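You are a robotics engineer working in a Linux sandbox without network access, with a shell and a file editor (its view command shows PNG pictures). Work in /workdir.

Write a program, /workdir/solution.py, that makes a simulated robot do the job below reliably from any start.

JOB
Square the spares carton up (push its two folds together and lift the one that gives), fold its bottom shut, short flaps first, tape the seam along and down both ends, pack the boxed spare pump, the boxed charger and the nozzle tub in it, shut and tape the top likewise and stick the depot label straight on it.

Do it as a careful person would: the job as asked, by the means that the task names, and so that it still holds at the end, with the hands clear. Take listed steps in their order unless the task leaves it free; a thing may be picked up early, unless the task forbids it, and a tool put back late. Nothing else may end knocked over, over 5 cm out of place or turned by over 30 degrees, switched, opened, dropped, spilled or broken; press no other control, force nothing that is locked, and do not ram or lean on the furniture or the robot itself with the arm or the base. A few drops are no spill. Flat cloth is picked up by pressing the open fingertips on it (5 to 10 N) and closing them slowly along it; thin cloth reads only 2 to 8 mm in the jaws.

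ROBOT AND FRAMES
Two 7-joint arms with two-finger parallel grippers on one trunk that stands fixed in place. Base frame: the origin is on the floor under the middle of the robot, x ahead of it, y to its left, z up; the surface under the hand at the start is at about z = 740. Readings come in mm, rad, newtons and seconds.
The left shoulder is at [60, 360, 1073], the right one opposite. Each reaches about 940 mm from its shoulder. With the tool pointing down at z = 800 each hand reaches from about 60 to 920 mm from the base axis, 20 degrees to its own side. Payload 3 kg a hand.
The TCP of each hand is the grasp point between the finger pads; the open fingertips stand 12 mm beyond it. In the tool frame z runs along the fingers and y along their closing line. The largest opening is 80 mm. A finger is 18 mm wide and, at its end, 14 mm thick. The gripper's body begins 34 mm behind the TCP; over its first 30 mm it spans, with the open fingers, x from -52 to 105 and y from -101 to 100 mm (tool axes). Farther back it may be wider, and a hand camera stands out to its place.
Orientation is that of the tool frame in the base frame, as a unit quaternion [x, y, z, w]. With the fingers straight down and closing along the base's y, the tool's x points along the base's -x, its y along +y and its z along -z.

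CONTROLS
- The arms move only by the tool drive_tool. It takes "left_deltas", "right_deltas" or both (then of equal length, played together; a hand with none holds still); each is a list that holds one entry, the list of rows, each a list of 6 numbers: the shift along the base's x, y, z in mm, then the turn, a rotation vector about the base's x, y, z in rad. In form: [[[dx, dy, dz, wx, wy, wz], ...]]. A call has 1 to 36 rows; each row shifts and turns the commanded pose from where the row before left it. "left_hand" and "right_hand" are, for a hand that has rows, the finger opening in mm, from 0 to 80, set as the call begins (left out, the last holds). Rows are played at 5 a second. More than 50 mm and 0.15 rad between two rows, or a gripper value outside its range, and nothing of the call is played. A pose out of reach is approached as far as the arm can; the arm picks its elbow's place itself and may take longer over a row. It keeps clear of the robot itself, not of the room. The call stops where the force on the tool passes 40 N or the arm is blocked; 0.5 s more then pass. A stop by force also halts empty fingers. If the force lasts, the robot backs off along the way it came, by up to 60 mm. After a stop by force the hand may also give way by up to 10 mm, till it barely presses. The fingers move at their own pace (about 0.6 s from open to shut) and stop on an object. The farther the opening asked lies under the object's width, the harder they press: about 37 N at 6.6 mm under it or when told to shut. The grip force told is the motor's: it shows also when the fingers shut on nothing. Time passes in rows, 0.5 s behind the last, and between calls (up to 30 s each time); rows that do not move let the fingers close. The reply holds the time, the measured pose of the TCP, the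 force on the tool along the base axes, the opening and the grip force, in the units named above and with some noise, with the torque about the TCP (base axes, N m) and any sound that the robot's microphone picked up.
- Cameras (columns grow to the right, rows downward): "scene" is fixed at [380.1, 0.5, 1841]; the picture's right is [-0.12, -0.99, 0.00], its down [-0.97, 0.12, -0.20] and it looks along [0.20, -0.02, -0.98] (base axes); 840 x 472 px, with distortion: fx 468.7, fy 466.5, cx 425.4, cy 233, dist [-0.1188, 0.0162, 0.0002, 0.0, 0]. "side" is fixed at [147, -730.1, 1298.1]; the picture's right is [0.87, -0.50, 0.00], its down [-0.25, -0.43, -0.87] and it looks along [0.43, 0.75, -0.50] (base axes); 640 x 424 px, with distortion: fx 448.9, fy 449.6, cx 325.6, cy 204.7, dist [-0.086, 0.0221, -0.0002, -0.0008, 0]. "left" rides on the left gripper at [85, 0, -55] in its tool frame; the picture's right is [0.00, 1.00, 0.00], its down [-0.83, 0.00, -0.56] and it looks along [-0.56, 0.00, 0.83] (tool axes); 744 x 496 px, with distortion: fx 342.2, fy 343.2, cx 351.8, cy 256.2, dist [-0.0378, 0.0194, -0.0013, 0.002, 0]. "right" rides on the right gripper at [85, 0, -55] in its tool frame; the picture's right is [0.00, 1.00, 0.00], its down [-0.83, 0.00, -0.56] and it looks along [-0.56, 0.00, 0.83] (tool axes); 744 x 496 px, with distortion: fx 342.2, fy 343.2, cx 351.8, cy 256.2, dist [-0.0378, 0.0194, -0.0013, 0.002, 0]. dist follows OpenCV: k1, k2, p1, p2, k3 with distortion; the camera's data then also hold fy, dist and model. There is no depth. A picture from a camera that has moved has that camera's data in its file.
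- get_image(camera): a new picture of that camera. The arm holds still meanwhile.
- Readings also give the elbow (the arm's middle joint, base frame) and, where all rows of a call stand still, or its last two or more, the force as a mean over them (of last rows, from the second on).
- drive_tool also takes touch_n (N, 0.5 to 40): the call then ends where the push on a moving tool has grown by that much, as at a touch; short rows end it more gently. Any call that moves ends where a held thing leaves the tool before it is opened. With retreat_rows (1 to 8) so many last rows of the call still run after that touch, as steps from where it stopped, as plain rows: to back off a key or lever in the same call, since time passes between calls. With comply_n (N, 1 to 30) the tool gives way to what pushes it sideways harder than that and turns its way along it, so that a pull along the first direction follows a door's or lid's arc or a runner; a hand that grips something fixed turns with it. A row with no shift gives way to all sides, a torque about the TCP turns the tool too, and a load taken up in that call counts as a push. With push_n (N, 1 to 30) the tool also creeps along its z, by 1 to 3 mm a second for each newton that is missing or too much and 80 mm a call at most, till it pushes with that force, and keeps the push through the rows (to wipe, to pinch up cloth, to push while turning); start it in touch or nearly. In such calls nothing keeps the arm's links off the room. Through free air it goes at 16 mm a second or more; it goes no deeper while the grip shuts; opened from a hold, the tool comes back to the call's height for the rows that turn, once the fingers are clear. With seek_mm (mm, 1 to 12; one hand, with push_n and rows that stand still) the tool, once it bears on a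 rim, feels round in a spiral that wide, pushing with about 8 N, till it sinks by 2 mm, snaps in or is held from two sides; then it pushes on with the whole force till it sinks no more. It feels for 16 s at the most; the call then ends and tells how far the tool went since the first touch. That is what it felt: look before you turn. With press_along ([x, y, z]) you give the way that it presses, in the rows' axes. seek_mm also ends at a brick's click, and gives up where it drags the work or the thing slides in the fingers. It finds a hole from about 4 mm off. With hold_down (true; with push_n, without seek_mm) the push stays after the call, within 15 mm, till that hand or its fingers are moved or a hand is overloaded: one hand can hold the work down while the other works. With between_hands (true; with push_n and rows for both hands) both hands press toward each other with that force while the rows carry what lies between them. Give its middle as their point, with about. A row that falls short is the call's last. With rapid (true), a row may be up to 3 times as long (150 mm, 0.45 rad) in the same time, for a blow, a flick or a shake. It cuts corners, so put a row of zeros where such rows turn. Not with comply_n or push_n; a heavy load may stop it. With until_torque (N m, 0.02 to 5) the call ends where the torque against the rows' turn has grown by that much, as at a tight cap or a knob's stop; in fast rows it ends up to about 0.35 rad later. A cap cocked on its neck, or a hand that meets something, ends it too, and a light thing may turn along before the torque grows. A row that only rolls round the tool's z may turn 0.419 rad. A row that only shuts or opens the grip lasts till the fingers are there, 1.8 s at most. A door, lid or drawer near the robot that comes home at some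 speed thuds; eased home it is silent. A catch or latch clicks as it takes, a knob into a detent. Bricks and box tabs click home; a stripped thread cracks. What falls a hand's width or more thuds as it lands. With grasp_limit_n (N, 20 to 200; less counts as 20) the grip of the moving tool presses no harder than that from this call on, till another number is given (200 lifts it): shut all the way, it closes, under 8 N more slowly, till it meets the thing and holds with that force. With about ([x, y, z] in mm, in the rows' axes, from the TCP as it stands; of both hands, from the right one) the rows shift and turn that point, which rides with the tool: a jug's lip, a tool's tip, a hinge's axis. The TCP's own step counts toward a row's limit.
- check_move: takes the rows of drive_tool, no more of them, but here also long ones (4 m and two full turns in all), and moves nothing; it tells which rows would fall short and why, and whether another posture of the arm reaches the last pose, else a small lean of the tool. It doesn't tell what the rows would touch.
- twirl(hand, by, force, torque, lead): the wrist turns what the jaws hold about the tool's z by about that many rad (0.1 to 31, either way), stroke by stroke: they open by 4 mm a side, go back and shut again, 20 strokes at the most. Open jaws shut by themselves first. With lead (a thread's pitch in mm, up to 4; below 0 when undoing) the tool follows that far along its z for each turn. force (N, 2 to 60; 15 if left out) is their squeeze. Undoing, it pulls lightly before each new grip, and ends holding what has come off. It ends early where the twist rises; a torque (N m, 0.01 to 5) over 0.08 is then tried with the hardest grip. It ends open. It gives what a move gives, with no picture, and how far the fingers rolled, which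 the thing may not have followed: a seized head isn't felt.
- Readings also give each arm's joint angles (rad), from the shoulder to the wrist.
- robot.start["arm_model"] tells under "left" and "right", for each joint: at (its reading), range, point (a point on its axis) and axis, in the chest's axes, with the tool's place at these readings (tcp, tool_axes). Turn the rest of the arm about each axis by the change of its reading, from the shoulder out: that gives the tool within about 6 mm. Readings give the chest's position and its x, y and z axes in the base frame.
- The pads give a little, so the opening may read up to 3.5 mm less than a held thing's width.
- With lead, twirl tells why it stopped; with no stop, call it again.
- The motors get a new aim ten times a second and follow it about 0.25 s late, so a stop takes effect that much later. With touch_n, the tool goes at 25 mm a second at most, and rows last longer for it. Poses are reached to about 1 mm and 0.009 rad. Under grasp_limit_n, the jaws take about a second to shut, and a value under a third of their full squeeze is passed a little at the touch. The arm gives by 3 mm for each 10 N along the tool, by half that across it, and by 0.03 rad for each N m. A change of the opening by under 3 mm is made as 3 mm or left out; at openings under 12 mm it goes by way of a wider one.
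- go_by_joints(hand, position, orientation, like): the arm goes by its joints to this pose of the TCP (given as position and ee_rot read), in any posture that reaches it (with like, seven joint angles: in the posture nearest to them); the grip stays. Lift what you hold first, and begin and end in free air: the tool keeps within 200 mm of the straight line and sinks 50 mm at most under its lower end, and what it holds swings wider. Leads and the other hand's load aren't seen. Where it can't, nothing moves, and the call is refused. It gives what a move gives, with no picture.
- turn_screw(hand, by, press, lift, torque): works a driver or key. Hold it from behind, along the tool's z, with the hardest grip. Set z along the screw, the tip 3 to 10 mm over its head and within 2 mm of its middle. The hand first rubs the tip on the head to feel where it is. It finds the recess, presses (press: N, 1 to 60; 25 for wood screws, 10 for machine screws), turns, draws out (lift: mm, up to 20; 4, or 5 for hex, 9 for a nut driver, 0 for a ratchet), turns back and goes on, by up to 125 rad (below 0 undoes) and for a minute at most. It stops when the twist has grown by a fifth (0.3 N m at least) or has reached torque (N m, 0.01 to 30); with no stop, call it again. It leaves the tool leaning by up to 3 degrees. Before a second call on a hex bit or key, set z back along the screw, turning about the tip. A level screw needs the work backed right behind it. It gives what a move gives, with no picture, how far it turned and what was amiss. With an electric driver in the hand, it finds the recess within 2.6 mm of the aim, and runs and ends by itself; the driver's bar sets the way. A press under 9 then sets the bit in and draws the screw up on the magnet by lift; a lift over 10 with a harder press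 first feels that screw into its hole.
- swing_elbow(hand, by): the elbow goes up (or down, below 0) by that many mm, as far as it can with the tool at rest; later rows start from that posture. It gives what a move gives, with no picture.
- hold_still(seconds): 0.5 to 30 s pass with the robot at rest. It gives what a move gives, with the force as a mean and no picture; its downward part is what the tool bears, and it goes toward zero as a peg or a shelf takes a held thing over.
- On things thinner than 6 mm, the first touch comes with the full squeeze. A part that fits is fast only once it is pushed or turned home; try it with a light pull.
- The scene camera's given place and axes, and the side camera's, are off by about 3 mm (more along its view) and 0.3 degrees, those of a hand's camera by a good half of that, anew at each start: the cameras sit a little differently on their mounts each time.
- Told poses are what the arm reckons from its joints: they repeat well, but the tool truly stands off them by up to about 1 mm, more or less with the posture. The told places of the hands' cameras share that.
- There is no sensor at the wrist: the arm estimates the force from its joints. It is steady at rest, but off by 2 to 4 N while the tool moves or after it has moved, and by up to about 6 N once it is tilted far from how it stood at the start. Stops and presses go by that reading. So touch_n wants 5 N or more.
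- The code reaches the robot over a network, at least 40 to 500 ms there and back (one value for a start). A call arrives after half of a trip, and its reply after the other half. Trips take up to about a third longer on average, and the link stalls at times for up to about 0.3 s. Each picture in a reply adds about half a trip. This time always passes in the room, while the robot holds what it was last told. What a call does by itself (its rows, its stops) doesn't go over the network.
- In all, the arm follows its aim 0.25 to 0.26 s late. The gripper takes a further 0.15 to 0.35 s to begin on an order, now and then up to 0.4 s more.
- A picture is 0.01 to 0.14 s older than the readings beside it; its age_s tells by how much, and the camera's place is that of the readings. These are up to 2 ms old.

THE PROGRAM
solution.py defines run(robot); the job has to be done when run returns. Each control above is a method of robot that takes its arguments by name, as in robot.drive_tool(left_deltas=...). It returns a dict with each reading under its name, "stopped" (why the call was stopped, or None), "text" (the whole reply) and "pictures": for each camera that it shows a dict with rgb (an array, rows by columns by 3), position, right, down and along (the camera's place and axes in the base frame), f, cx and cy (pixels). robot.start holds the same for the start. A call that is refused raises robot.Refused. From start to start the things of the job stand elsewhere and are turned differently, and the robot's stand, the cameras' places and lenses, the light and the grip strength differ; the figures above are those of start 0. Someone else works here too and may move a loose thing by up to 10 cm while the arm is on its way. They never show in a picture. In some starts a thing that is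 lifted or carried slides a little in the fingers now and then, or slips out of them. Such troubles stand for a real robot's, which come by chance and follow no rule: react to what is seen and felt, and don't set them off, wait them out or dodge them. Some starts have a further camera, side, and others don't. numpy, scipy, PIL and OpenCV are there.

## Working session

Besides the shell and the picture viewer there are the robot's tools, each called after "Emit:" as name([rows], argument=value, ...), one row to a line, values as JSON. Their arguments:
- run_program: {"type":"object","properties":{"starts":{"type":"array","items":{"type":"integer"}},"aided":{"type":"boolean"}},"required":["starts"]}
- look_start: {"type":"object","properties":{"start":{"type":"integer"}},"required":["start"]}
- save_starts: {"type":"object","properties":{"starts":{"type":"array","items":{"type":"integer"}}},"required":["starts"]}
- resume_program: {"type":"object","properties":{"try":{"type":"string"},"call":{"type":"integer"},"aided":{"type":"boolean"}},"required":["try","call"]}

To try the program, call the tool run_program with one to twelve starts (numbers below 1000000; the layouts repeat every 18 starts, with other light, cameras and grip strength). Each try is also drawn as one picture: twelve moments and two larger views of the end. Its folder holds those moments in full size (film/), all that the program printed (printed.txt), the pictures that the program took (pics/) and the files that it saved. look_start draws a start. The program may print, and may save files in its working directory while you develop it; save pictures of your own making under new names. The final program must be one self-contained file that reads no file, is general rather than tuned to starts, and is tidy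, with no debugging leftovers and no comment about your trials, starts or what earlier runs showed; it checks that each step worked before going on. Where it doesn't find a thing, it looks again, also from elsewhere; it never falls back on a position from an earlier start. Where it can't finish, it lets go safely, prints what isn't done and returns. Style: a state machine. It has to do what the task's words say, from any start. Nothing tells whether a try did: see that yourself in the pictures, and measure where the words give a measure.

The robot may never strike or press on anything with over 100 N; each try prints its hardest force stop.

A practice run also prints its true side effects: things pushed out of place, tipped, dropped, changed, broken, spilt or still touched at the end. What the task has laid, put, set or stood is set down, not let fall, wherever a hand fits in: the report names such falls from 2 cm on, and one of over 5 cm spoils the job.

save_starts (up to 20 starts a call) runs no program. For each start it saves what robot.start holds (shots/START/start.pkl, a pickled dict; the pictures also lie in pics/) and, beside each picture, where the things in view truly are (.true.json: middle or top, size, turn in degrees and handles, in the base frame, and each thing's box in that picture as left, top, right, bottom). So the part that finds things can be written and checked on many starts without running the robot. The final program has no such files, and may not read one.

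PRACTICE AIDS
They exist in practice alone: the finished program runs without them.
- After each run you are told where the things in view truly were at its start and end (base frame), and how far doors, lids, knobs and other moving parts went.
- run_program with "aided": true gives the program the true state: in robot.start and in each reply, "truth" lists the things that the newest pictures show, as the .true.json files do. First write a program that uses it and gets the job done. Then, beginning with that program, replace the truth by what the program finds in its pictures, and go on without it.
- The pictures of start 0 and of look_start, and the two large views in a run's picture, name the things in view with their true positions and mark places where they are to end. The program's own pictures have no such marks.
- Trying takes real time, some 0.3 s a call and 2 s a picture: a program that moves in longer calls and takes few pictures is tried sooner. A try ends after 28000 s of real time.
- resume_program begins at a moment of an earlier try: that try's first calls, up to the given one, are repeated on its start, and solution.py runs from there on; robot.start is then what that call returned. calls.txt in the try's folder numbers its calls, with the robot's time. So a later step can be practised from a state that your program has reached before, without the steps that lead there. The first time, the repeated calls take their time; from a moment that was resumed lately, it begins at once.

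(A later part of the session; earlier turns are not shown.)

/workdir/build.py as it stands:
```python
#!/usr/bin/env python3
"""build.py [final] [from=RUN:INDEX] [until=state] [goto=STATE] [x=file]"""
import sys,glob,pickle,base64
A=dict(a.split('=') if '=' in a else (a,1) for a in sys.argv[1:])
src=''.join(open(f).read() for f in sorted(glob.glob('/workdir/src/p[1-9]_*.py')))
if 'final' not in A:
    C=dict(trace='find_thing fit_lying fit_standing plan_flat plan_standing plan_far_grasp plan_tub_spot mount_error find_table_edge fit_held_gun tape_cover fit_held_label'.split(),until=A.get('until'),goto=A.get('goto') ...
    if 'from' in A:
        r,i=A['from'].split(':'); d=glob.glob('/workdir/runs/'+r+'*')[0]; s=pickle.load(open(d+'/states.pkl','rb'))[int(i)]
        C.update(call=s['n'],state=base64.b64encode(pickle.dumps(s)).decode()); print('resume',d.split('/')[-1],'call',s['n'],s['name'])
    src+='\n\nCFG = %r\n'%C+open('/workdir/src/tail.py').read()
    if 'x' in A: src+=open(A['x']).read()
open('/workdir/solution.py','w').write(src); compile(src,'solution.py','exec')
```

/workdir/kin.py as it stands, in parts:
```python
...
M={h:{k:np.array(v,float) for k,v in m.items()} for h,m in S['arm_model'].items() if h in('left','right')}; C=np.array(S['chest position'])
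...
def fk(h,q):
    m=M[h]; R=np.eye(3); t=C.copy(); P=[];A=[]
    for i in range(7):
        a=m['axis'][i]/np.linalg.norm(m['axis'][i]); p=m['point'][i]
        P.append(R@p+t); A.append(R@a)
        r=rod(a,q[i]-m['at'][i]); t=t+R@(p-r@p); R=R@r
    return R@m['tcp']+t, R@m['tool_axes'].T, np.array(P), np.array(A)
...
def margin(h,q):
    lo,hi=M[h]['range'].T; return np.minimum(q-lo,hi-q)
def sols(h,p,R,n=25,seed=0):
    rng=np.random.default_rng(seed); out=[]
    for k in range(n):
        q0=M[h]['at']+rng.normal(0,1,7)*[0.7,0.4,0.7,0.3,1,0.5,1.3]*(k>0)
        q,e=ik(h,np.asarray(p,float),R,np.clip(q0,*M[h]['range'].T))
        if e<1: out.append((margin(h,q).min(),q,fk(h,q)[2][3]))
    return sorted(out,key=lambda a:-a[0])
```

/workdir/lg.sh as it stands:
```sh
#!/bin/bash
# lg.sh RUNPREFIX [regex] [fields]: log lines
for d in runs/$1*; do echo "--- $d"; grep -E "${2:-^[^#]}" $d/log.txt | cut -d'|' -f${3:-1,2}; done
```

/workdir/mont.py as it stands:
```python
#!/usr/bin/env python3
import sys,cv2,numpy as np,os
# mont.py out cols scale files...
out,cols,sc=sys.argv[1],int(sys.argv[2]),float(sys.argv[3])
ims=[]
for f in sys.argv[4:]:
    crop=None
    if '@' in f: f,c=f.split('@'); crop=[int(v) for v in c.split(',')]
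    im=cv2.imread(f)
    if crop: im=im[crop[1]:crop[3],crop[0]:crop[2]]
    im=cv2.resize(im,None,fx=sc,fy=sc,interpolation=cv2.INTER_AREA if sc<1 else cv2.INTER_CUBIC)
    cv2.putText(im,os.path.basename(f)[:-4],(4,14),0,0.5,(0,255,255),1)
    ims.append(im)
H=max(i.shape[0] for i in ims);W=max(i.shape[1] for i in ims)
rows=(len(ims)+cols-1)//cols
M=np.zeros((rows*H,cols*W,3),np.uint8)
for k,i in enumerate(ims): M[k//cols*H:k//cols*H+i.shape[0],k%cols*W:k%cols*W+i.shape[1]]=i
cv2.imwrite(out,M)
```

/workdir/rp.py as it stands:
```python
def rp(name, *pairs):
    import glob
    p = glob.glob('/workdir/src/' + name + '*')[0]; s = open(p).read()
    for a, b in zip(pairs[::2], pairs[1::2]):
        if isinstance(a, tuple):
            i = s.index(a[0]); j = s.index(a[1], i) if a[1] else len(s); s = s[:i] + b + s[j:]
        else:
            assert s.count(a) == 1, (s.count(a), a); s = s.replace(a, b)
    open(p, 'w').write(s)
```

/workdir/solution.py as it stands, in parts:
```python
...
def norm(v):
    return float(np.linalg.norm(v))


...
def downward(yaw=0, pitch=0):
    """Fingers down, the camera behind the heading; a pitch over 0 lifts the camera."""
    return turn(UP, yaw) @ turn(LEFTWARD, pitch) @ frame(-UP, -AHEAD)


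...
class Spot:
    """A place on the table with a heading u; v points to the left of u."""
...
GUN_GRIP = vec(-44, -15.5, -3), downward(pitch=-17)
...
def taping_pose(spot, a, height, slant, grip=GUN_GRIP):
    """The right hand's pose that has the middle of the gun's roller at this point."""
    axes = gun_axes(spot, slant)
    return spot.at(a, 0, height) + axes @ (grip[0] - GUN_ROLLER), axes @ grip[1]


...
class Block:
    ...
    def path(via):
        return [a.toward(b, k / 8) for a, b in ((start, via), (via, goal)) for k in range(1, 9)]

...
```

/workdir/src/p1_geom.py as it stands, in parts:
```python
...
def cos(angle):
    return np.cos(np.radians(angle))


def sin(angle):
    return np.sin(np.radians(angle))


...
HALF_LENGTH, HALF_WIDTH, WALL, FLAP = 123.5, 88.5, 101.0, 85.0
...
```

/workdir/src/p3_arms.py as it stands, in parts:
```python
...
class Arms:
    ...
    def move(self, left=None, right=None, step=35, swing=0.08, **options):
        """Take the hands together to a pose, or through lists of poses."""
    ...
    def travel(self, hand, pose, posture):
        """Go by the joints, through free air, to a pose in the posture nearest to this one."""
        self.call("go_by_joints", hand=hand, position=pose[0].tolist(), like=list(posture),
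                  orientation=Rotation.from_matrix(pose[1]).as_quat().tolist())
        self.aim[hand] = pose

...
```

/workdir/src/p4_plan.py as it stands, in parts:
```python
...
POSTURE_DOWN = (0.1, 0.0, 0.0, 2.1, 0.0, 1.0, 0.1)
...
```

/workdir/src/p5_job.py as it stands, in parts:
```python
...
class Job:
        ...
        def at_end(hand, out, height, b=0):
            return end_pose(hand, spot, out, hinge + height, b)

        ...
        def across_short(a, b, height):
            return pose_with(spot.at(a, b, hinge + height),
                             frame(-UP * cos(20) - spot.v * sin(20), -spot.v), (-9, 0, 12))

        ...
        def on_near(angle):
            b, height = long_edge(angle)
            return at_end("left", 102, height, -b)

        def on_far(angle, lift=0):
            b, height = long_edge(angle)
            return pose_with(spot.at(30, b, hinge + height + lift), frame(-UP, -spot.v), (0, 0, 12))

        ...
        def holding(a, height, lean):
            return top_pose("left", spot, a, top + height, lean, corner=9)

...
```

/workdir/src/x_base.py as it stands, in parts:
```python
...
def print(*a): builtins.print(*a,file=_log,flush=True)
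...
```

```bash
cd /workdir; ./lg.sh 054
```

```text
--- runs/054_start32
== 0 pack call 201 grip 0.1
  > find_thing tub S(795.5,-188.8,0.0) ('(796,-187,759)', -113.0) 0.0s
  > fit_standing carton S(520.9,-175.3,-90.4) [-1.3  1.2  1.6] ('(609,-174,792)', -90.0) 0.3s
== 1 fold call 223 grip 0.2
!STOP stopped in row 7 (right hand): the force on the tool passed its limit at 43 N (the readings are from after the stop); the commanded pose is now the me
!TROUBLE fold stopped in row 7 (right hand): the force on the tool passed its limit at 43 N (the readings are from after the stop); the commanded pose is now the me
!END stopped in row 7 (right hand): the force on the tool passed its limit at 43 N (the readings are from after the stop); the commanded pose is now the measured one
```

```bash
cd /workdir; ./lg.sh 054 . 1,2 | sed -n '/fold call/,$p' | sed -E 's/ [a-z]bf=(89|90)//g' | cut -c1-170;  ./lg.sh 051_start16 . 1,2 | grep 'fold:' | tail -7 | cut -c1-170; ./lg.sh 051_start32 . 1,2 | grep 'fold:' | tail -7 | cut -c1-170
```

```text
== 1 fold call 223 grip 0.2
#224 509s fold:26 L(522,-17,883) f(1,3,1) w60.0 R(520,-334,883) f(1,1,4) w59.6 | C(609,-174,792) y-90 t90 lw=89 
#225 514s fold:27 L(522,-77,847) f(0,2,8) w60.0 R(520,-274,846) f(1,2,9) w59.6 | C(609,-174,792) y-91 t90 ltf=99 lw=89 rtf=102 
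#226 520s fold:28 L(522,-78,846) f(0,2,5) w60.0 R(521,-204,982) f(0,0,1) w79.6 | C(609,-174,792) y-91 t90 ltf=99 lw=89 rtf=51 
#227 522s fold:30 L(522,-77,846) f(0,2,6) w60.0 R(521,-194,912) f(0,-1,1) w79.6 | C(609,-174,792) y-91 t90 ltf=99 lw=89 rtf=51 
#228 524s fold:31 L(522,-78,846) f(1,2,6) w60.0 R(534,-175,855) f(-2,-2,3) w79.6 | C(609,-174,792) y-91 t90 ltf=99 lw=89 rtf=90 
#229 528s fold:32 L(435,-64,950) f(2,2,1) w0.0 R(534,-175,856) f(-2,-1,4) w79.6 | C(609,-174,792) y-91 t90 ltf=89 lw=89 rtf=89 
#230 533s fold:35 L(503,-63,856) f(11,3,6) w0.0 R(532,-174,855) f(-7,0,5) w79.6 | C(598,-168,792) y-85 t90 btf=90 ftf=-10 ltf=90 lw=89 rtf=90 
#231 536s fold:37 L(501,-64,856) f(6,3,5) w0.0 R(608,-205,954) f(-1,-1,1) w79.6 | C(596,-167,792) y-84 t90 btf=90 ltf=89 lw=89 rtf=89 
#232 541s fold:38 L(501,-64,856) f(6,3,6) w0.0 R(531,-206,892) f(-3,-5,8) w80.0 | C(596,-167,792) y-84 t90 btf=90 ftf=65 ltf=89 lw=89 rtf=89 
#233 543s fold:39 L(480,-62,910) f(1,4,0) w0.0 R(536,-204,909) f(0,2,4) w78.8 | C(590,-147,792) y-81 t90 btf=51 ftf=53 ltf=87 lw=89 rtf=87 
!STOP stopped in row 7 (right hand): the force on the tool passed its limit at 43 N (the readings are from after the stop); the commanded pose is now the me
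!TROUBLE fold stopped in row 7 (right hand): the force on the tool passed its limit at 43 N (the readings are from after the stop); the commanded pose is now the me
!END stopped in row 7 (right hand): the force on the tool passed its limit at 43 N (the readings are from after the stop); the commanded pose is now the measured one
#61 160s fold:32 L(453,-19,1035) f(4,2,-2) w0.0 R(554,-130,940) f(-2,0,3) w80.0 | C(459,-130,876) y-89 t90 lbf=89 lw=88 rbf=89 
#62 166s fold:35 L(517,-20,941) f(2,1,7) w0.0 R(553,-130,939) f(-1,2,-1) w80.0 | C(455,-130,876) y-90 t90 fbf=90 lbf=89 lw=89 rbf=89 
#63 170s fold:37 L(517,-20,941) f(2,1,7) w0.0 R(627,-159,1038) f(-3,1,-2) w80.0 | C(455,-130,876) y-90 t90 fbf=90 lbf=89 lw=89 rbf=89 
#64 174s fold:38 L(517,-20,941) f(2,1,7) w0.0 R(550,-160,976) f(2,-4,5) w80.0 | C(460,-130,876) y-90 t90 bbf=65 fbf=90 lbf=89 lw=89 rbf=89 
#65 178s fold:39 L(540,79,1084) f(2,0,0) w0.0 R(550,-160,975) f(1,-4,5) w80.0 | C(460,-130,876) y-90 t90 bbf=65 btf=3 fbf=52 lbf=88 lw=89 rbf=88 
#66 180s fold:41 L(540,79,1084) f(2,0,0) w0.0 R(542,-160,940) f(0,-1,10) w80.0 | C(457,-130,876) y-90 t90 bbf=90 fbf=56 lbf=89 lw=89 rbf=89 
#67 183s fold:42 L(540,79,1084) f(2,0,0) w0.0 R(567,-160,1116) f(0,0,-2) w80.0 | C(457,-130,876) y-90 t90 bbf=43 fbf=51 lbf=87 lw=89 rbf=87 
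#57 143s fold:32 L(432,-119,1034) f(0,3,2) w0.0 R(533,-230,940) f(-1,-1,3) w80.0 | C(438,-230,876) y-88 t90 lbf=89 lw=87 rbf=89 
#58 148s fold:35 L(496,-120,944) f(0,1,13) w0.0 R(533,-230,938) f(1,-1,-2) w80.0 | C(435,-229,877) y-89 t90 fbf=86 lbf=91 lw=89 rbf=92 
#59 151s fold:37 L(496,-120,940) f(-1,2,6) w0.0 R(606,-260,1038) f(0,0,1) w80.0 | C(434,-230,876) y-90 t90 fbf=90 lbf=89 lw=89 rbf=89 
#60 156s fold:38 L(496,-120,940) f(-1,2,5) w0.0 R(530,-260,976) f(1,-1,6) w80.0 | C(439,-230,876) y-90 t90 bbf=65 btf=3 fbf=90 lbf=89 lw=89 rbf=89 
#61 159s fold:39 L(520,-21,1084) f(1,4,-1) w0.0 R(530,-260,976) f(1,-1,5) w80.0 | C(439,-230,876) y-90 t90 bbf=66 btf=3 fbf=52 lbf=88 lw=89 rbf=88 
#62 161s fold:41 L(520,-21,1084) f(1,4,-1) w0.0 R(522,-260,941) f(1,0,9) w80.0 | C(436,-230,876) y-90 t90 bbf=90 fbf=55 lbf=89 lw=89 rbf=89 
#63 164s fold:42 L(520,-21,1084) f(1,4,0) w0.0 R(546,-260,1116) f(0,-1,0) w80.0 | C(436,-230,876) y-90 t90 bbf=43 fbf=51 lbf=88 lw=89 rbf=87 
```

```bash
cd /workdir; python3 - <<'E'
from rp import rp
rp('p5','return at_end("left", 102, height, -b)','return at_end("left", 102, height + lift, -b - 4)','def on_near(angle):','def on_near(angle, lift=0):',
('        arms.move(left=[at_end("left", 110, 15)','        self.flaps = TENTED'),'''        arms.move(left=[at_end("left", 110, 15), at_end("left", 150, 40),
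                        at_end("left", 150, 105, -90), on_near(0, 14)], left_hand=0, step=20)
        arms.move(left=[on_near(angle) for angle in range(0, 91, 9)], step=7)
        arms.move(right=[across_short(0, 15, 20), across_short(30, 10, 115), on_far(0, 18)], step=20)
        arms.move(right=[on_far(angle) for angle in range(0, 46, 9)], step=7)
        arms.move(left=[on_near(70), on_near(50), on_near(40, 25), at_end("left", 200, 150)], step=15)
        arms.move(right=[on_far(angle) for angle in range(54, 91, 9)], step=7)
        arms.move(right=[on_far(70), on_far(50), on_far(40, 25), on_far(40, 120)], step=15)
''')
E
./build.py from=054:1
```

```text
resume 054_start32 call 223 fold
```

Emit:
resume_program(try="054_start32", call=223, aided=true)

```text
start 32: the program ran to its end; ended at 585 s after 31 calls; force stops 0; side effects: sc gun is still touched; picture: runs/055_start32/film.png
truly, at the start (base frame, mm): spares carton middle [560.0, -165.0, 742.0], turned -90.0 degrees; boxed spare pump middle [515.0, 214.0, 763.0], turned 6.0 degrees; spares carton inside top [515.0, -165.0, 828.0], turned -90.0 degrees; boxed charger middle [455.0, 34.0, 759.0], turned 98.0 degrees; nozzle tub middle [796.0, -187.0, 759.0], turned -113.0 degrees; depot label middle [690.0, 85.0, 815.0], turned -90.0 degrees; spares carton back bottom flap middle [466.0, -335.0, 752.0], turned to 0.0 degrees (shut 90.0, open 0.0); spares carton back wall middle [560.0, -335.0, 752.0], turned to 178.0 degrees (shut 90.0, open 0.0); spares carton right bottom flap middle [470.0, -370.0, 745.0], turned to -0.0 degrees (shut 90.0, open 0.0); spares carton right wall middle [560.0, -370.0, 745.0], turned to 2.0 degrees (shut 90.0, open 0.0); spares carton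 back top flap middle [654.0, -335.0, 752.0], turned to 0.0 degrees (shut 90.0, open 0.0); spares carton right top flap middle [650.0, -370.0, 745.0], turned to -0.0 degrees (shut 90.0, open 0.0); spares carton front bottom flap middle [466.0, -165.0, 742.0], turned to 0.0 degrees (shut 90.0, open 0.0); spares carton left bottom flap middle [470.0, -130.0, 749.0], turned to 0.0 degrees (shut 90.0, open 0.0); spares carton left wall middle [560.0, -130.0, 749.0], turned to 2.0 degrees (shut 90.0, open 0.0); label feeder middle [716.0, 85.0, 777.0], turned -90.0 degrees
truly, at the end (base frame, mm): spares carton middle [609.0, -174.0, 792.0], turned -91.0 degrees; boxed spare pump middle [538.0, -264.0, 770.0], turned -4.0 degrees; boxed charger middle [544.0, -82.0, 766.0], turned 177.0 degrees; nozzle tub middle [538.0, -174.0, 762.0], turned -55.0 degrees; depot label middle [690.0, 85.0, 815.0], turned -90.0 degrees; red tape gun middle [520.0, -387.0, 1054.0], turned -92.0 degrees; spares carton left top flap middle [523.0, -95.0, 841.0], turned to 87.1 degrees (shut 90.0, open 0.0); spares carton left wall middle [524.0, -51.0, 792.0], turned to 89.8 degrees (shut 90.0, open 0.0); spares carton back top flap middle [468.0, -173.0, 871.0], turned to 49.2 degrees (shut 90.0, open 0.0); spares carton front top flap middle [579.0, -174.0, 873.0], turned to 45.2 degrees (shut 90.0, open 0.0); spares carton right top flap middle [522.0, -252.0, 841.0], turned to 87.3 degrees (shut 90.0, open 0.0); spares carton left bottom flap middle [523.0, -95.0, 745.0], turned to 89.7 degrees (shut 90.0, open 0.0); spares carton back wall middle [436.0, -172.0, 792.0], turned to 90.2 degrees (shut 90.0, open 0.0); spares carton right wall middle [521.0, -295.0, 792.0], turned to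 89.8 degrees (shut 90.0, open 0.0); label feeder middle [716.0, 85.0, 777.0], turned -90.0 degrees; spares carton back bottom flap middle [479.0, -173.0, 742.0], turned to 90.0 degrees (shut 90.0, open 0.0)
truly, parts that move: spares carton back bottom flap turns from 90 (shut) to 0 (open) degrees: 0 at the start, 0 to 90 on the way, 90 at the end; spares carton back wall turns from 90 (shut) to 0 (open) degrees: 178 at the start, 90.2 to 178 on the way, 90.2 at the end; spares carton right bottom flap turns from 90 (shut) to 0 (open) degrees: -0 at the start, -0 to 89.7 on the way, 89.7 at the end; spares carton right wall turns from 90 (shut) to 0 (open) degrees: 2 at the start, 2 to 89.8 on the way, 89.8 at the end; spares carton back top flap turns from 90 (shut) to 0 (open) degrees: 0 at the start, 0 to 90.3 on the way, 49.2 at the end; spares carton right top flap turns from 90 (shut) to 0 (open) degrees: -0 at the start, -0.8 to 101.5 on the way, 87.3 at the end; spares carton front bottom flap turns from 90 (shut) to 0 (open) degrees: 0 at the start, 0 to 90 on the way, 90 at the end; spares carton left bottom flap turns from 90 (shut) to 0 (open) degrees: 0 at the start, 0 to 89.7 on the way, 89.7 at the end
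```

```bash
cd /workdir; ./lg.sh 055
```

```text
--- runs/055_start32
== 0 fold call 223 grip 0.1
  > fit_standing carton S(522.3,-173.7,-90.5) [83.2 49.8 46.9] ('(609,-174,792)', -91.0) 0.3s
== 1 take_gun call 240 grip 0.0
  > find_thing gun S(593.1,-607.3,10.9) ('(591,-606,769)', 10.0) 0.1s
== 2 tape call 250 grip 20.6
!TROUBLE tape the left hand fell short by 110 mm
!END the left hand fell short by 110 mm
```

```bash
cd /workdir; ./lg.sh 055 . 1,2 | grep fold: | sed -E 's/ [a-z]bf=(89|90)//g' | cut -c1-170 | tail -7; ./lg.sh 055 '^#(249|25)' 1,3; ./lg.sh 051_start32 '^#(78|81|84|10[0-4])' 1,3; python3 mont.py tmp/m.png 2 1 runs/055*/film/11*; python3 -c "
from kin import *; print(M['right']['range'].T)"
```

```text
#229 527s fold:32 L(431,-64,950) f(0,3,1) w0.0 R(534,-175,855) f(-2,0,5) w79.6 | C(609,-174,792) y-91 t90 ltf=90 rtf=90 
#230 533s fold:34 L(516,-65,856) f(0,3,8) w0.0 R(534,-175,855) f(-2,0,5) w79.6 | C(609,-174,792) y-91 t90 btf=90 ltf=90 lw=89 rtf=90 
#231 536s fold:35 L(517,-65,856) f(0,3,8) w0.0 R(608,-204,954) f(-1,-2,2) w79.6 | C(609,-174,792) y-91 t90 btf=90 ltf=90 lw=89 rtf=90 
#232 539s fold:36 L(516,-65,856) f(0,3,8) w0.0 R(547,-204,919) f(-7,0,17) w79.2 | C(609,-174,792) y-91 t90 btf=90 ftf=42 ltf=90 lw=89 rtf=90 
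#233 542s fold:37 L(522,34,1000) f(2,2,1) w0.0 R(547,-204,918) f(-7,-1,15) w79.2 | C(610,-174,792) y-91 t89 btf=49 ftf=44 ltf=87 lw=89 rtf=87 
#234 545s fold:38 L(522,33,1000) f(2,2,1) w0.0 R(522,-205,856) f(-3,-2,9) w79.6 | C(609,-174,792) y-91 t90 btf=49 ftf=90 ltf=90 rtf=90 
#235 549s fold:39 L(523,33,1000) f(2,2,1) w0.0 R(553,-205,1037) f(0,-1,1) w79.6 | C(609,-174,792) y-91 t90 btf=49 ftf=45 ltf=87 lw=89 rtf=87 
--- runs/055_start32
#249 571s take_gun:14 L(523,84,1037) f(1,3,3) w80.0 R(553,-631,1067) f(0,-2,-4) w22.0 | q [-0.04, 0.04, 0.28, 2.37, 1.53, 1.19, 0.78] [0.44, -0.09, -0.97, 2.21, 0.17, 0.77, -0.84] 
#250 576s take_gun:15 L(523,84,1037) f(1,4,1) w80.0 R(524,-360,1089) f(1,-3,-5) w22.0 | q [-0.04, 0.04, 0.28, 2.37, 1.53, 1.19, 0.78] [0.57, -0.58, -0.62, 2.72, -2.69, 0.47, -0.97] 
#253 584s tape:11 L(522,0,1000) f(1,0,-1) w80.0 R(523,-360,1090) f(0,-4,-5) w22.0 | q [0.33, 0.38, 0.42, 1.73, 2.87, -0.57, 1.79] [0.56, -0.58, -0.62, 2.72, -2.68, 0.47, -0.97] 
#254 585s tape:11 L(522,-1,999) f(0,0,1) w80.0 R(523,-360,1090) f(0,-4,-5) w22.0 | q [0.35, 0.39, 0.41, 1.73, 2.87, -0.58, 1.82] [0.56, -0.58, -0.62, 2.72, -2.68, 0.47, -0.97] 
--- runs/051_start32
#78 192s take_gun:15 L(520,28,1121) f(2,3,0) w79.6 R(526,-417,1174) f(1,-2,-4) w22.0 | q [0.24, -0.08, 0.12, 2.3, 1.55, 1.11, 0.98] [0.52, -0.71, -0.73, 2.57, -2.52, 0.21, -1.32] 
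#81 201s tape:11 L(523,-77,1078) f(1,0,-1) w79.6 R(526,-417,1174) f(0,-1,-5) w22.0 | q [0.46, 0.26, 0.25, 1.73, 0.22, 1.15, -0.7] [0.52, -0.71, -0.73, 2.57, -2.52, 0.21, -1.32] 
#84 210s tape:13 L(524,-142,942) f(2,-2,9) w78.4 R(526,-501,1015) f(1,-2,-4) w22.0 | q [0.56, 0.5, 0.27, 1.78, 0.01, 0.74, -0.78] [0.96, -1.5, -1.71, 2.54, -2.68, 0.22, -1.51] 
#100 233s tape:17 L(524,-142,942) f(2,1,10) w78.4 R(526,-468,1042) f(1,-5,-4) w24.8 heard: rip | q [0.56, 0.5, 0.27, 1.78, 0.01, 0.74, -0.78] [0.97, -1.49, -1.63, 2.62, -2.64, 0.32, -1.48] 
#101 238s tape:18 L(524,-142,942) f(1,1,9) w78.4 R(526,-420,1093) f(1,-3,-5) w24.8 heard: rip | q [0.56, 0.5, 0.27, 1.78, 0.01, 0.74, -0.78] [0.99, -1.32, -1.38, 2.7, -2.52, 0.49, -1.53] 
#102 242s tape:19 L(524,-142,942) f(2,1,9) w78.4 R(526,-371,1122) f(0,-4,-1) w24.4 heard: rip, rip | q [0.56, 0.5, 0.27, 1.78, 0.01, 0.74, -0.78] [1.03, -1.18, -1.17, 2.75, -2.42, 0.64, -1.6] 
#103 245s tape:21 L(524,-142,942) f(2,0,9) w78.8 R(526,-301,1124) f(1,-8,3) w31.2 | q [0.56, 0.5, 0.27, 1.78, 0.01, 0.74, -0.78] [1.19, -1.09, -1.07, 2.78, -2.36, 0.84, -1.52] 
#104 250s tape:22 L(522,211,1193) f(2,-1,1) w79.6 R(526,-301,1124) f(0,-7,5) w31.2 | q [0.2, -0.26, 0.05, 2.06, 0.16, 1.32, -1.35] [1.19, -1.09, -1.07, 2.78, -2.36, 0.83, -1.52] 
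[[-2.86 -1.73 -2.86  0.1  -2.86 -0.58 -3.65]
 [ 2.86  1.73  2.86  3.04  2.86  3.12  2.08]]
```

View /workdir/tmp/m.png

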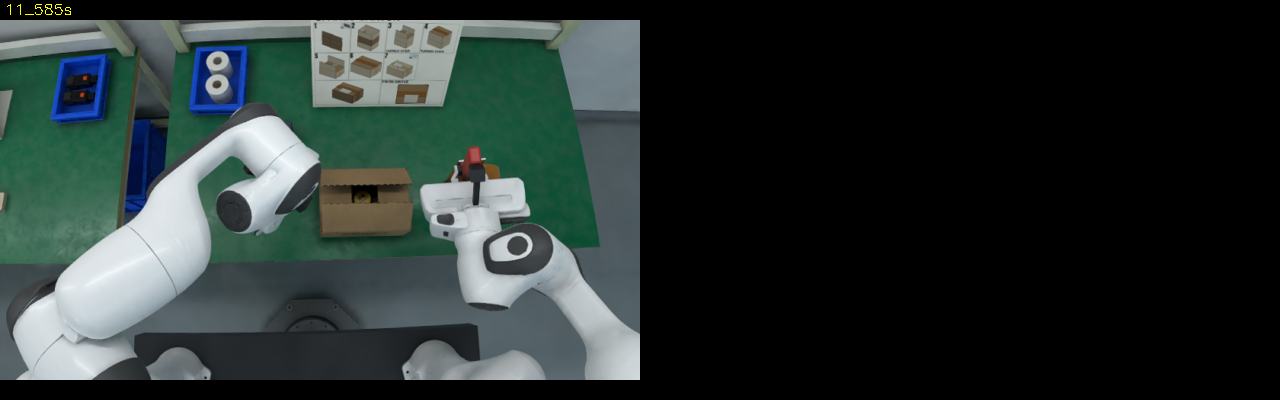

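```bash
cd /workdir; python3 - <<'E'
from rp import rp
rp('p5','''        arms.move(left=[holding(-150, 130, 11), holding(-95, 70, 11)], left_hand=80)
''','''        arms.travel("left", holding(-190, 170, 11), (*POSTURE_DOWN[:6], -0.8))
        arms.move(left=[holding(-110, 110, 11), holding(-95, 70, 11)], left_hand=80)
''','1 + FLAP * cos(angle) + 2 * sin(angle)','1 + FLAP * cos(angle) + 2 * sin(angle) + sin(2 * angle)')
E
./build.py from=055:2
```

```text
resume 055_start32 call 250 tape
```

Emit:
resume_program(try="055_start32", call=250, aided=true)

```text
start 32: the program ran to its end; ended at 587 s after 6 calls; force stops 0; side effects: sc carton back top is still touched; sc carton front top is still touched; sc gun is still touched; picture: runs/056_start32/film.png
truly, at the start (base frame, mm): spares carton middle [560.0, -165.0, 742.0], turned -90.0 degrees; boxed spare pump middle [515.0, 214.0, 763.0], turned 6.0 degrees; spares carton inside top [515.0, -165.0, 828.0], turned -90.0 degrees; boxed charger middle [455.0, 34.0, 759.0], turned 98.0 degrees; nozzle tub middle [796.0, -187.0, 759.0], turned -113.0 degrees; depot label middle [690.0, 85.0, 815.0], turned -90.0 degrees; spares carton back bottom flap middle [466.0, -335.0, 752.0], turned to 0.0 degrees (shut 90.0, open 0.0); spares carton back wall middle [560.0, -335.0, 752.0], turned to 178.0 degrees (shut 90.0, open 0.0); spares carton right bottom flap middle [470.0, -370.0, 745.0], turned to -0.0 degrees (shut 90.0, open 0.0); spares carton right wall middle [560.0, -370.0, 745.0], turned to 2.0 degrees (shut 90.0, open 0.0); spares carton back top flap middle [654.0, -335.0, 752.0], turned to 0.0 degrees (shut 90.0, open 0.0); spares carton right top flap middle [650.0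, -370.0, 745.0], turned to -0.0 degrees (shut 90.0, open 0.0); spares carton front bottom flap middle [466.0, -165.0, 742.0], turned to 0.0 degrees (shut 90.0, open 0.0); spares carton left bottom flap middle [470.0, -130.0, 749.0], turned to 0.0 degrees (shut 90.0, open 0.0); spares carton left wall middle [560.0, -130.0, 749.0], turned to 2.0 degrees (shut 90.0, open 0.0); label feeder middle [716.0, 85.0, 777.0], turned -90.0 degrees
truly, at the end (base frame, mm): spares carton middle [609.0, -174.0, 792.0], turned -91.0 degrees; boxed spare pump middle [538.0, -264.0, 770.0], turned -4.0 degrees; boxed charger middle [544.0, -82.0, 766.0], turned 177.0 degrees; nozzle tub middle [538.0, -174.0, 762.0], turned -55.0 degrees; depot label middle [690.0, 85.0, 815.0], turned -90.0 degrees; spares carton left top flap middle [523.0, -95.0, 839.0], turned to 89.7 degrees (shut 90.0, open 0.0); red tape gun middle [518.0, -452.0, 900.0], turned 92.0 degrees; spares carton left wall middle [524.0, -51.0, 792.0], turned to 89.8 degrees (shut 90.0, open 0.0); spares carton front top flap middle [566.0, -174.0, 843.0], turned to 89.8 degrees (shut 90.0, open 0.0); spares carton back top flap middle [479.0, -173.0, 843.0], turned to 90.0 degrees (shut 90.0, open 0.0); spares carton back wall middle [436.0, -172.0, 792.0], turned to 90.2 degrees (shut 90.0, open 0.0); spares carton back bottom flap middle [479.0, -173.0, 742.0], turned to 90.0 degrees (shut 90.0, open 0.0); spares carton right top flap middle [521.0, -252.0, 839.0], turned to 89.7 degrees (shut 90.0, open 0.0); spares carton right bottom flap middle [521.0, -252.0, 745.0], turned to 89.7 degrees (shut 90.0, open 0.0); spares carton right wall middle [521.0, -295.0, 792.0], turned to 89.8 degrees (shut 90.0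, open 0.0); label feeder middle [716.0, 85.0, 777.0], turned -90.0 degrees
truly, parts that move: spares carton back bottom flap turns from 90 (shut) to 0 (open) degrees: 0 at the start, 0 to 90 on the way, 90 at the end; spares carton back wall turns from 90 (shut) to 0 (open) degrees: 178 at the start, 90.2 to 178 on the way, 90.2 at the end; spares carton right bottom flap turns from 90 (shut) to 0 (open) degrees: -0 at the start, -0 to 89.7 on the way, 89.7 at the end; spares carton right wall turns from 90 (shut) to 0 (open) degrees: 2 at the start, 2 to 89.8 on the way, 89.8 at the end; spares carton back top flap turns from 90 (shut) to 0 (open) degrees: 0 at the start, 0 to 90.3 on the way, 90 at the end; spares carton right top flap turns from 90 (shut) to 0 (open) degrees: -0 at the start, -0.8 to 101.5 on the way, 89.7 at the end; spares carton front bottom flap turns from 90 (shut) to 0 (open) degrees: 0 at the start, 0 to 90 on the way, 90 at the end; spares carton left bottom flap turns from 90 (shut) to 0 (open) degrees: 0 at the start, 0 to 89.7 on the way, 89.7 at the end
```

```bash
cd /workdir; ./lg.sh 056; ./lg.sh 056 '^#' 1,3 | tail -6
```

```text
--- runs/056_start32
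== 0 tape call 250 grip 21.0
!TROUBLE tape the right hand fell short by 19 mm
!END the right hand fell short by 19 mm
--- runs/056_start32
#253 580s tape:11 L(524,9,1028) f(2,1,0) w80.0 R(524,-360,1089) f(1,-3,-5) w22.0 | q [0.33, 0.1, 0.29, 2.1, 0.17, 0.85, -1.07] [0.56, -0.58, -0.62, 2.72, -2.68, 0.47, -0.97] 
#254 582s tape:12 L(523,-86,929) f(0,1,0) w80.0 R(523,-360,1090) f(0,-3,-4) w22.0 | q [0.46, 0.42, 0.3, 1.95, 0.04, 0.67, -0.88] [0.56, -0.58, -0.62, 2.72, -2.68, 0.47, -0.97] 
#255 584s tape:13 L(525,-86,858) f(2,1,14) w78.0 R(523,-360,1090) f(1,-4,-4) w22.0 | q [0.5, 0.55, 0.26, 1.96, 0.02, 0.53, -0.89] [0.56, -0.58, -0.62, 2.72, -2.68, 0.47, -0.97] 
#256 587s tape:14 L(525,-86,858) f(2,0,14) w78.4 R(522,-456,945) f(1,-2,-4) w22.0 | q [0.49, 0.55, 0.26, 1.96, 0.02, 0.53, -0.89] [0.95, -1.72, -1.92, 2.61, -2.85, 0.39, -1.67] 
```

```bash
cd /workdir; ./build.py final; cat > tmp/k1.py <<'E'
import sys; sys.path.insert(0,'/workdir')
from solution import *
import kin
for x,y in ((522,-174),(480,-174),(600,-174),(522,-240)):
  s=Spot(x,y,-90)
  for a,h,sl in ((135,53,212),(135,53,200),(105,112,180),(0,112,168),(-112,112,115),(-130,47,118),(-130,47,150)):
    S=kin.sols('right',*taping_pose(s,a,h,sl),n=40)
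    A=[o for o in S if o[1][4]<-1.3 and o[1][5]<1.8][:1]; B=[o for o in S if abs(o[1][4])<1.3][:1]; Cc=[o for o in S if o[1][4]>1.3][:1]
    print(x,y,a,h,sl,*['| %.2f %s'%(o[0],np.round(o[1],1).tolist()) for o in A+B+Cc])
E
python3 tmp/k1.py
```

```text
522 -174 135 53 212 | 0.29 [1.2, -0.3, -1.6, 2.7, 2.6, 0.8, 0.5]
522 -174 135 53 200 | 0.08 [-0.4, -0.1, 0.3, 2.8, 2.8, 0.8, 0.6]
522 -174 105 112 180 | 0.16 [-1.9, 0.9, 1.9, 2.8, -2.7, 0.8, -1.2] | 0.06 [-1.0, -1.7, 1.6, 2.8, 2.7, 0.8, 2.0]
522 -174 0 112 168 | 0.48 [-0.7, -0.5, 1.2, 2.6, -2.4, 0.4, -0.3] | 0.23 [-0.9, -1.4, 1.6, 2.5, 2.5, 0.2, 1.8]
522 -174 -112 112 115 | 1.04 [1.0, 0.5, 0.0, 2.0, -1.7, 1.3, -1.8] | 0.83 [-1.2, -0.9, 2.0, 2.0, -1.1, 0.7, -1.9]
522 -174 -130 47 118 | 1.09 [1.1, 0.6, -0.0, 1.9, -1.7, 1.3, -1.7] | 0.68 [-1.3, -0.9, 2.2, 1.9, -1.2, 0.8, -1.8]
522 -174 -130 47 150 | 0.79 [-1.1, -0.7, 1.9, 2.2, -1.5, 0.5, -1.1] | 0.15 [-1.2, -1.3, 2.0, 1.8, 2.5, -0.4, 1.6]
480 -174 135 53 212 | 0.21 [1.0, -0.5, -1.5, 2.8, 2.5, 0.7, 0.3]
480 -174 135 53 200 | 0.11 [-0.1, -0.2, -0.1, 2.9, 2.8, 0.8, 0.5]
480 -174 105 112 180 | 0.13 [0.9, -0.8, -0.9, 2.9, -2.7, 0.7, -0.9] | 0.13 [-0.9, -1.5, 1.5, 2.9, 2.7, 0.7, 1.8]
480 -174 0 112 168 | 0.35 [-0.4, -0.6, 0.9, 2.7, -2.2, 0.4, -0.5] | 0.00 [-0.9, -0.9, 1.6, 2.9, 0.3, -0.6, -2.5] | 0.26 [-0.8, -1.3, 1.6, 2.6, 2.6, 0.1, 1.8]
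480 -174 -112 112 115 | 0.97 [1.1, 0.5, 0.1, 2.1, -1.7, 1.4, -1.8]
480 -174 -130 47 118 | 1.05 [1.1, 0.6, 0.0, 2.0, -1.7, 1.4, -1.7] | 0.66 [-1.2, -0.9, 2.2, 2.0, -1.2, 0.8, -1.7]
480 -174 -130 47 150 | 0.70 [-0.9, -0.8, 1.8, 2.3, -1.4, 0.5, -1.1] | 0.11 [2.1, 1.3, -1.1, 1.9, 2.5, -0.5, 1.6]
600 -174 135 53 212 | 0.22 [-1.4, 0.4, 1.1, 2.5, 2.6, 0.8, 0.5]
600 -174 135 53 200 | 0.05 [-1.9, -0.3, 1.8, 2.6, 2.8, 0.9, 0.8]
600 -174 105 112 180 | 0.15 [-1.7, 1.0, 1.7, 2.6, -2.7, 0.8, -1.3] | 0.01 [-1.3, -0.9, 1.5, 2.5, 2.8, 0.6, 1.2]
600 -174 0 112 168 | 0.52 [1.1, -0.0, -0.7, 2.4, -2.3, 0.7, -0.8] | 0.24 [-1.2, -1.3, 1.6, 2.3, 2.6, 0.2, 1.7]
600 -174 -112 112 115 | 1.11 [1.0, 0.6, -0.1, 1.8, -1.7, 1.2, -1.9]
600 -174 -130 47 118 | 1.00 [0.9, 0.7, 0.0, 1.7, -1.8, 1.2, -1.8] | 0.58 [-1.4, -1.2, 2.1, 1.8, -1.0, 0.6, -1.9]
600 -174 -130 47 150 | 0.95 [0.8, 0.4, -0.1, 2.1, -1.9, 1.0, -1.2] | 0.17 [-1.4, -1.3, 2.0, 1.6, 2.6, -0.4, 1.5]
522 -240 135 53 212 | 0.03 [1.0, -1.7, -1.9, 2.5, -2.8, 0.2, -1.6] | 0.38 [1.2, -0.3, -1.7, 2.7, 2.4, 0.8, 0.6]
522 -240 135 53 200 | 0.03 [0.9, -1.7, -1.9, 2.6, -2.8, 0.4, -1.8] | 0.31 [0.5, -0.1, -0.9, 2.7, 2.6, 0.8, 0.5]
522 -240 105 112 180 | 0.12 [-2.0, 1.6, 1.6, 2.8, -2.7, 0.8, -1.9] | 0.12 [-1.2, -1.5, 1.5, 2.9, 2.7, 0.9, 1.7]
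522 -240 0 112 168 | 0.35 [-0.1, -0.3, 0.4, 2.7, -2.5, 0.5, -0.5] | 0.12 [-0.9, -1.3, 1.6, 2.6, 2.7, 0.3, 1.5]
522 -240 -112 112 115 | 0.85 [-1.1, -0.8, 2.0, 2.2, -1.4, 0.7, -1.7]
522 -240 -130 47 118 | 0.92 [1.0, 0.5, -0.0, 2.1, -1.8, 1.3, -1.6]
522 -240 -130 47 150 | 0.67 [-1.0, -0.9, 1.7, 2.4, -1.7, 0.3, -0.8] | 0.27 [-1.1, -1.4, 1.9, 2.1, 2.6, -0.2, 1.6]
```

```bash
cd /workdir; cat >> kin.py <<'E'
def jac(h,q,p,R):
    t,r,P,A=fk(h,q); return np.r_[p-t,300*Rot.from_matrix(R@r.T).as_rotvec()], np.r_[np.cross(A,t-P).T,300*A.T]
def free(h,p,R,q,it=40):
    q=np.array(q,float)
    for k in range(it):
        e,J=jac(h,q,p,R); n=np.linalg.norm(e)
        if n<0.5: break
        q=q+J.T@np.linalg.solve(J@J.T+30*np.eye(6),e*min(1,60/n))
    return q,n
def best(h,p,R,q):
    """best margin along the self-motion, limits ignored on the way"""
    q,n=free(h,p,R,q)
    if n>1: return -9,q
    out=[(margin(h,q).min(),q)]
    for s in (1,-1):
        a=q.copy(); d=None
        for k in range(22):
            v=np.linalg.svd(jac(h,a,p,R)[1])[2][-1]
            v=v*s if d is None else v*np.sign(v@d); d=v
            a,n=free(h,p,R,a+0.12*v,5); out.append((margin(h,a).min(),a))
    return max(out,key=lambda o:o[0])
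E
cat > tmp/k1.py <<'E'
import sys; sys.path.insert(0,'/workdir')
from solution import *
import kin
for rim in (102,186):
 for pitch,sl,yaw in ((-17,212,-90),(-17,195,-90),(0,212,-90),(15,212,-90),(-17,212,-100),(-17,212,-110),(0,212,-100),(0,200,-100)):
  o=''
  for x in (480,540,600):
    o+=' |'
    for y in (-60,-130,-190,-250):
      m,q=kin.best('right',*taping_pose(Spot(x,y,yaw),135,rim-49,sl,(GUN_GRIP[0],downward(pitch=pitch))),[1,-1.1,-1.2,2.6,-2.5,0.5,-1.3]); o+=' %5.2f'%m
  print(rim,'%3d'%pitch,sl,'%4d'%yaw,o)
E
python3 tmp/k1.py; grep -h "T=" runs/02[2-8]*/solution.py | grep -v "s.T" | cut -c1-200
```

```text
102 -17 212  -90  | -0.29 -0.14 -0.03  0.06 | -0.25 -0.15 -0.06  0.02 | -0.22 -0.14 -0.07  0.03
102 -17 195  -90  | -0.06 -0.18 -0.06  0.05 | -0.08 -0.14 -0.06  0.02 | -0.08 -0.11 -0.05  0.03
102   0 212  -90  | -0.12 -0.43 -0.40 -0.32 | -0.19 -0.44 -0.46 -0.39 | -0.21 -0.42 -0.49 -0.42
102  15 212  -90  |  0.03 -0.34 -0.64 -0.63 | -0.04 -0.29 -0.52 -0.73 | -0.06 -0.25 -0.44 -0.62
102 -17 212 -100  | -0.06 -0.27 -0.14 -0.02 | -0.10 -0.30 -0.19 -0.07 | -0.12 -0.28 -0.19 -0.10
102 -17 212 -110  | -0.13 -0.17 -0.22 -0.11 |  0.03 -0.03 -0.31 -0.21 |  0.21 -0.03 -0.25 -0.24
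102   0 212 -100  | -0.06 -0.14 -0.42 -0.37 |  0.11 -0.11 -0.36 -0.48 |  0.09 -0.13 -0.33 -0.52
102   0 200 -100  | -0.03 -0.09 -0.29 -0.40 |  0.13  0.01 -0.23 -0.45 |  0.19 -0.01 -0.20 -0.39
186 -17 212  -90  | -0.02  0.07  0.16  0.23 | -0.01  0.07  0.13  0.22 |  0.00  0.07  0.13  0.21
186 -17 195  -90  |  0.15  0.12  0.17  0.25 |  0.17  0.15  0.19  0.23 |  0.15  0.14  0.19  0.22
186   0 212  -90  | -0.13 -0.37 -0.26 -0.19 | -0.17 -0.39 -0.31 -0.22 | -0.17 -0.39 -0.31 -0.24
186  15 212  -90  | -0.01 -0.25 -0.52 -0.53 |  0.05 -0.20 -0.40 -0.55 |  0.00 -0.19 -0.37 -0.54
186 -17 212 -100  | -0.00 -0.04  0.07  0.17 |  0.02 -0.03  0.04  0.11 |  0.01 -0.03  0.04  0.09
186 -17 212 -110  | -0.07 -0.10 -0.11  0.01 |  0.07  0.04 -0.06  0.03 |  0.23  0.08 -0.04 -0.00
186   0 212 -100  | -0.09 -0.11 -0.37 -0.25 |  0.08 -0.10 -0.35 -0.32 |  0.13 -0.10 -0.30 -0.34
186   0 200 -100  | -0.03 -0.07 -0.21 -0.28 |  0.13  0.05 -0.20 -0.32 |  0.24  0.02 -0.19 -0.34
```

```bash
cd /workdir; cat > tmp/k1.py <<'E'
import sys; sys.path.insert(0,'/workdir')
from solution import *
import kin
for rim in (102,186):
 for yaw,(a,h,sl) in product((-80,-70,-60),((135,-49,212),(105,10,180),(-130,-55,118))):
  o=''
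  for x in (490,550,610):
    o+=' |'
    for y in (-70,-130,-190,-250):
      m,q=kin.best('right',*taping_pose(Spot(x,y,yaw),a,rim+h,sl),[1,-1.1,-1.2,2.6,-2.5,0.5,-1.3] if a>0 else [1.1,0.6,0,1.9,-1.7,1.3,-1.7]); o+=' %5.2f/%d'%(m,kin.margin('right',q).argmin()+1)
  print(rim,sl,'%4d'%yaw,o)
E
python3 tmp/k1.py
```

```text
102 212  -80  | -0.11/5 -0.02/5  0.07/2  0.17/2 | -0.09/5 -0.04/2  0.07/2  0.15/2 | -0.08/5 -0.00/2  0.06/2  0.15/5
102 180  -80  |  0.20/5  0.13/5  0.15/5  0.19/5 |  0.16/5  0.12/5  0.15/5  0.19/5 |  0.15/5  0.13/5  0.16/5  0.20/5
102 118  -80  |  1.03/2  1.02/4  0.84/4  0.68/4 |  0.98/2  1.09/2  0.94/4  0.79/4 |  0.91/2  1.02/5  1.05/5  0.92/4
102 212  -70  | -0.01/5  0.09/5  0.19/2  0.32/6 |  0.03/2  0.10/2  0.19/2  0.30/6 |  0.05/5  0.13/2  0.21/2  0.25/6
102 180  -70  |  0.12/5  0.17/5  0.20/5  0.27/5 |  0.14/5  0.18/5  0.21/5  0.28/5 |  0.16/5  0.19/2  0.24/5  0.30/5
102 118  -70  |  1.03/4  0.84/4  0.67/4  0.52/4 |  1.06/2  0.93/4  0.78/4  0.64/4 |  1.01/5  1.01/5  0.90/4  0.78/4
102 212  -60  |  0.12/2  0.22/2  0.27/6  0.12/6 |  0.16/2  0.24/2  0.22/6  0.07/6 |  0.20/2  0.27/6  0.12/5 -0.03/6
102 180  -60  |  0.19/5  0.23/2  0.30/2  0.40/2 |  0.22/2  0.25/2  0.32/2  0.42/2 |  0.24/5  0.29/5  0.35/2  0.45/2
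102 118  -60  |  0.85/4  0.67/4  0.51/4  0.35/1 |  0.93/4  0.76/4  0.61/1  0.48/1 |  0.91/2  0.81/5  0.67/5  0.53/5
186 212  -80  |  0.10/2  0.15/5  0.25/5  0.35/2 |  0.09/2  0.17/5  0.25/2  0.34/2 |  0.11/5  0.19/2  0.25/2  0.34/2
186 180  -80  |  0.38/4  0.34/5  0.33/4  0.36/4 |  0.42/5  0.40/5  0.42/5  0.44/2 |  0.39/5  0.38/5  0.40/5  0.44/5
186 118  -80  |  1.17/4  0.96/4  0.78/4  0.61/4 |  1.14/2  1.06/4  0.89/4  0.74/4 |  1.07/2  1.15/2  1.02/4  0.88/4
186 212  -70  |  0.19/5  0.28/2  0.37/2  0.30/6 |  0.21/2  0.29/2  0.39/2  0.28/6 |  0.23/2  0.32/2  0.41/6  0.23/6
186 180  -70  |  0.40/5  0.40/5  0.42/4  0.48/5 |  0.39/5  0.42/5  0.46/5  0.52/5 |  0.39/5  0.42/5  0.47/5  0.53/5
186 118  -70  |  0.97/4  0.78/4  0.61/4  0.43/4 |  1.06/4  0.88/4  0.71/4  0.55/1 |  1.11/5  1.00/4  0.84/4  0.71/4
186 212  -60  |  0.31/2  0.42/5  0.24/6  0.09/6 |  0.35/2  0.35/6  0.19/5  0.05/5 |  0.41/6  0.25/6  0.10/6 -0.04/6
186 180  -60  |  0.43/5  0.47/5  0.53/5  0.58/6 |  0.44/2  0.48/5  0.56/2  0.59/2 |  0.47/5  0.52/2  0.61/2  0.58/2
186 118  -60  |  0.79/4  0.60/4  0.41/4  0.34/4 |  0.87/4  0.69/4  0.52/1  0.42/4 |  0.91/5  0.78/5  0.64/1  0.49/5
```

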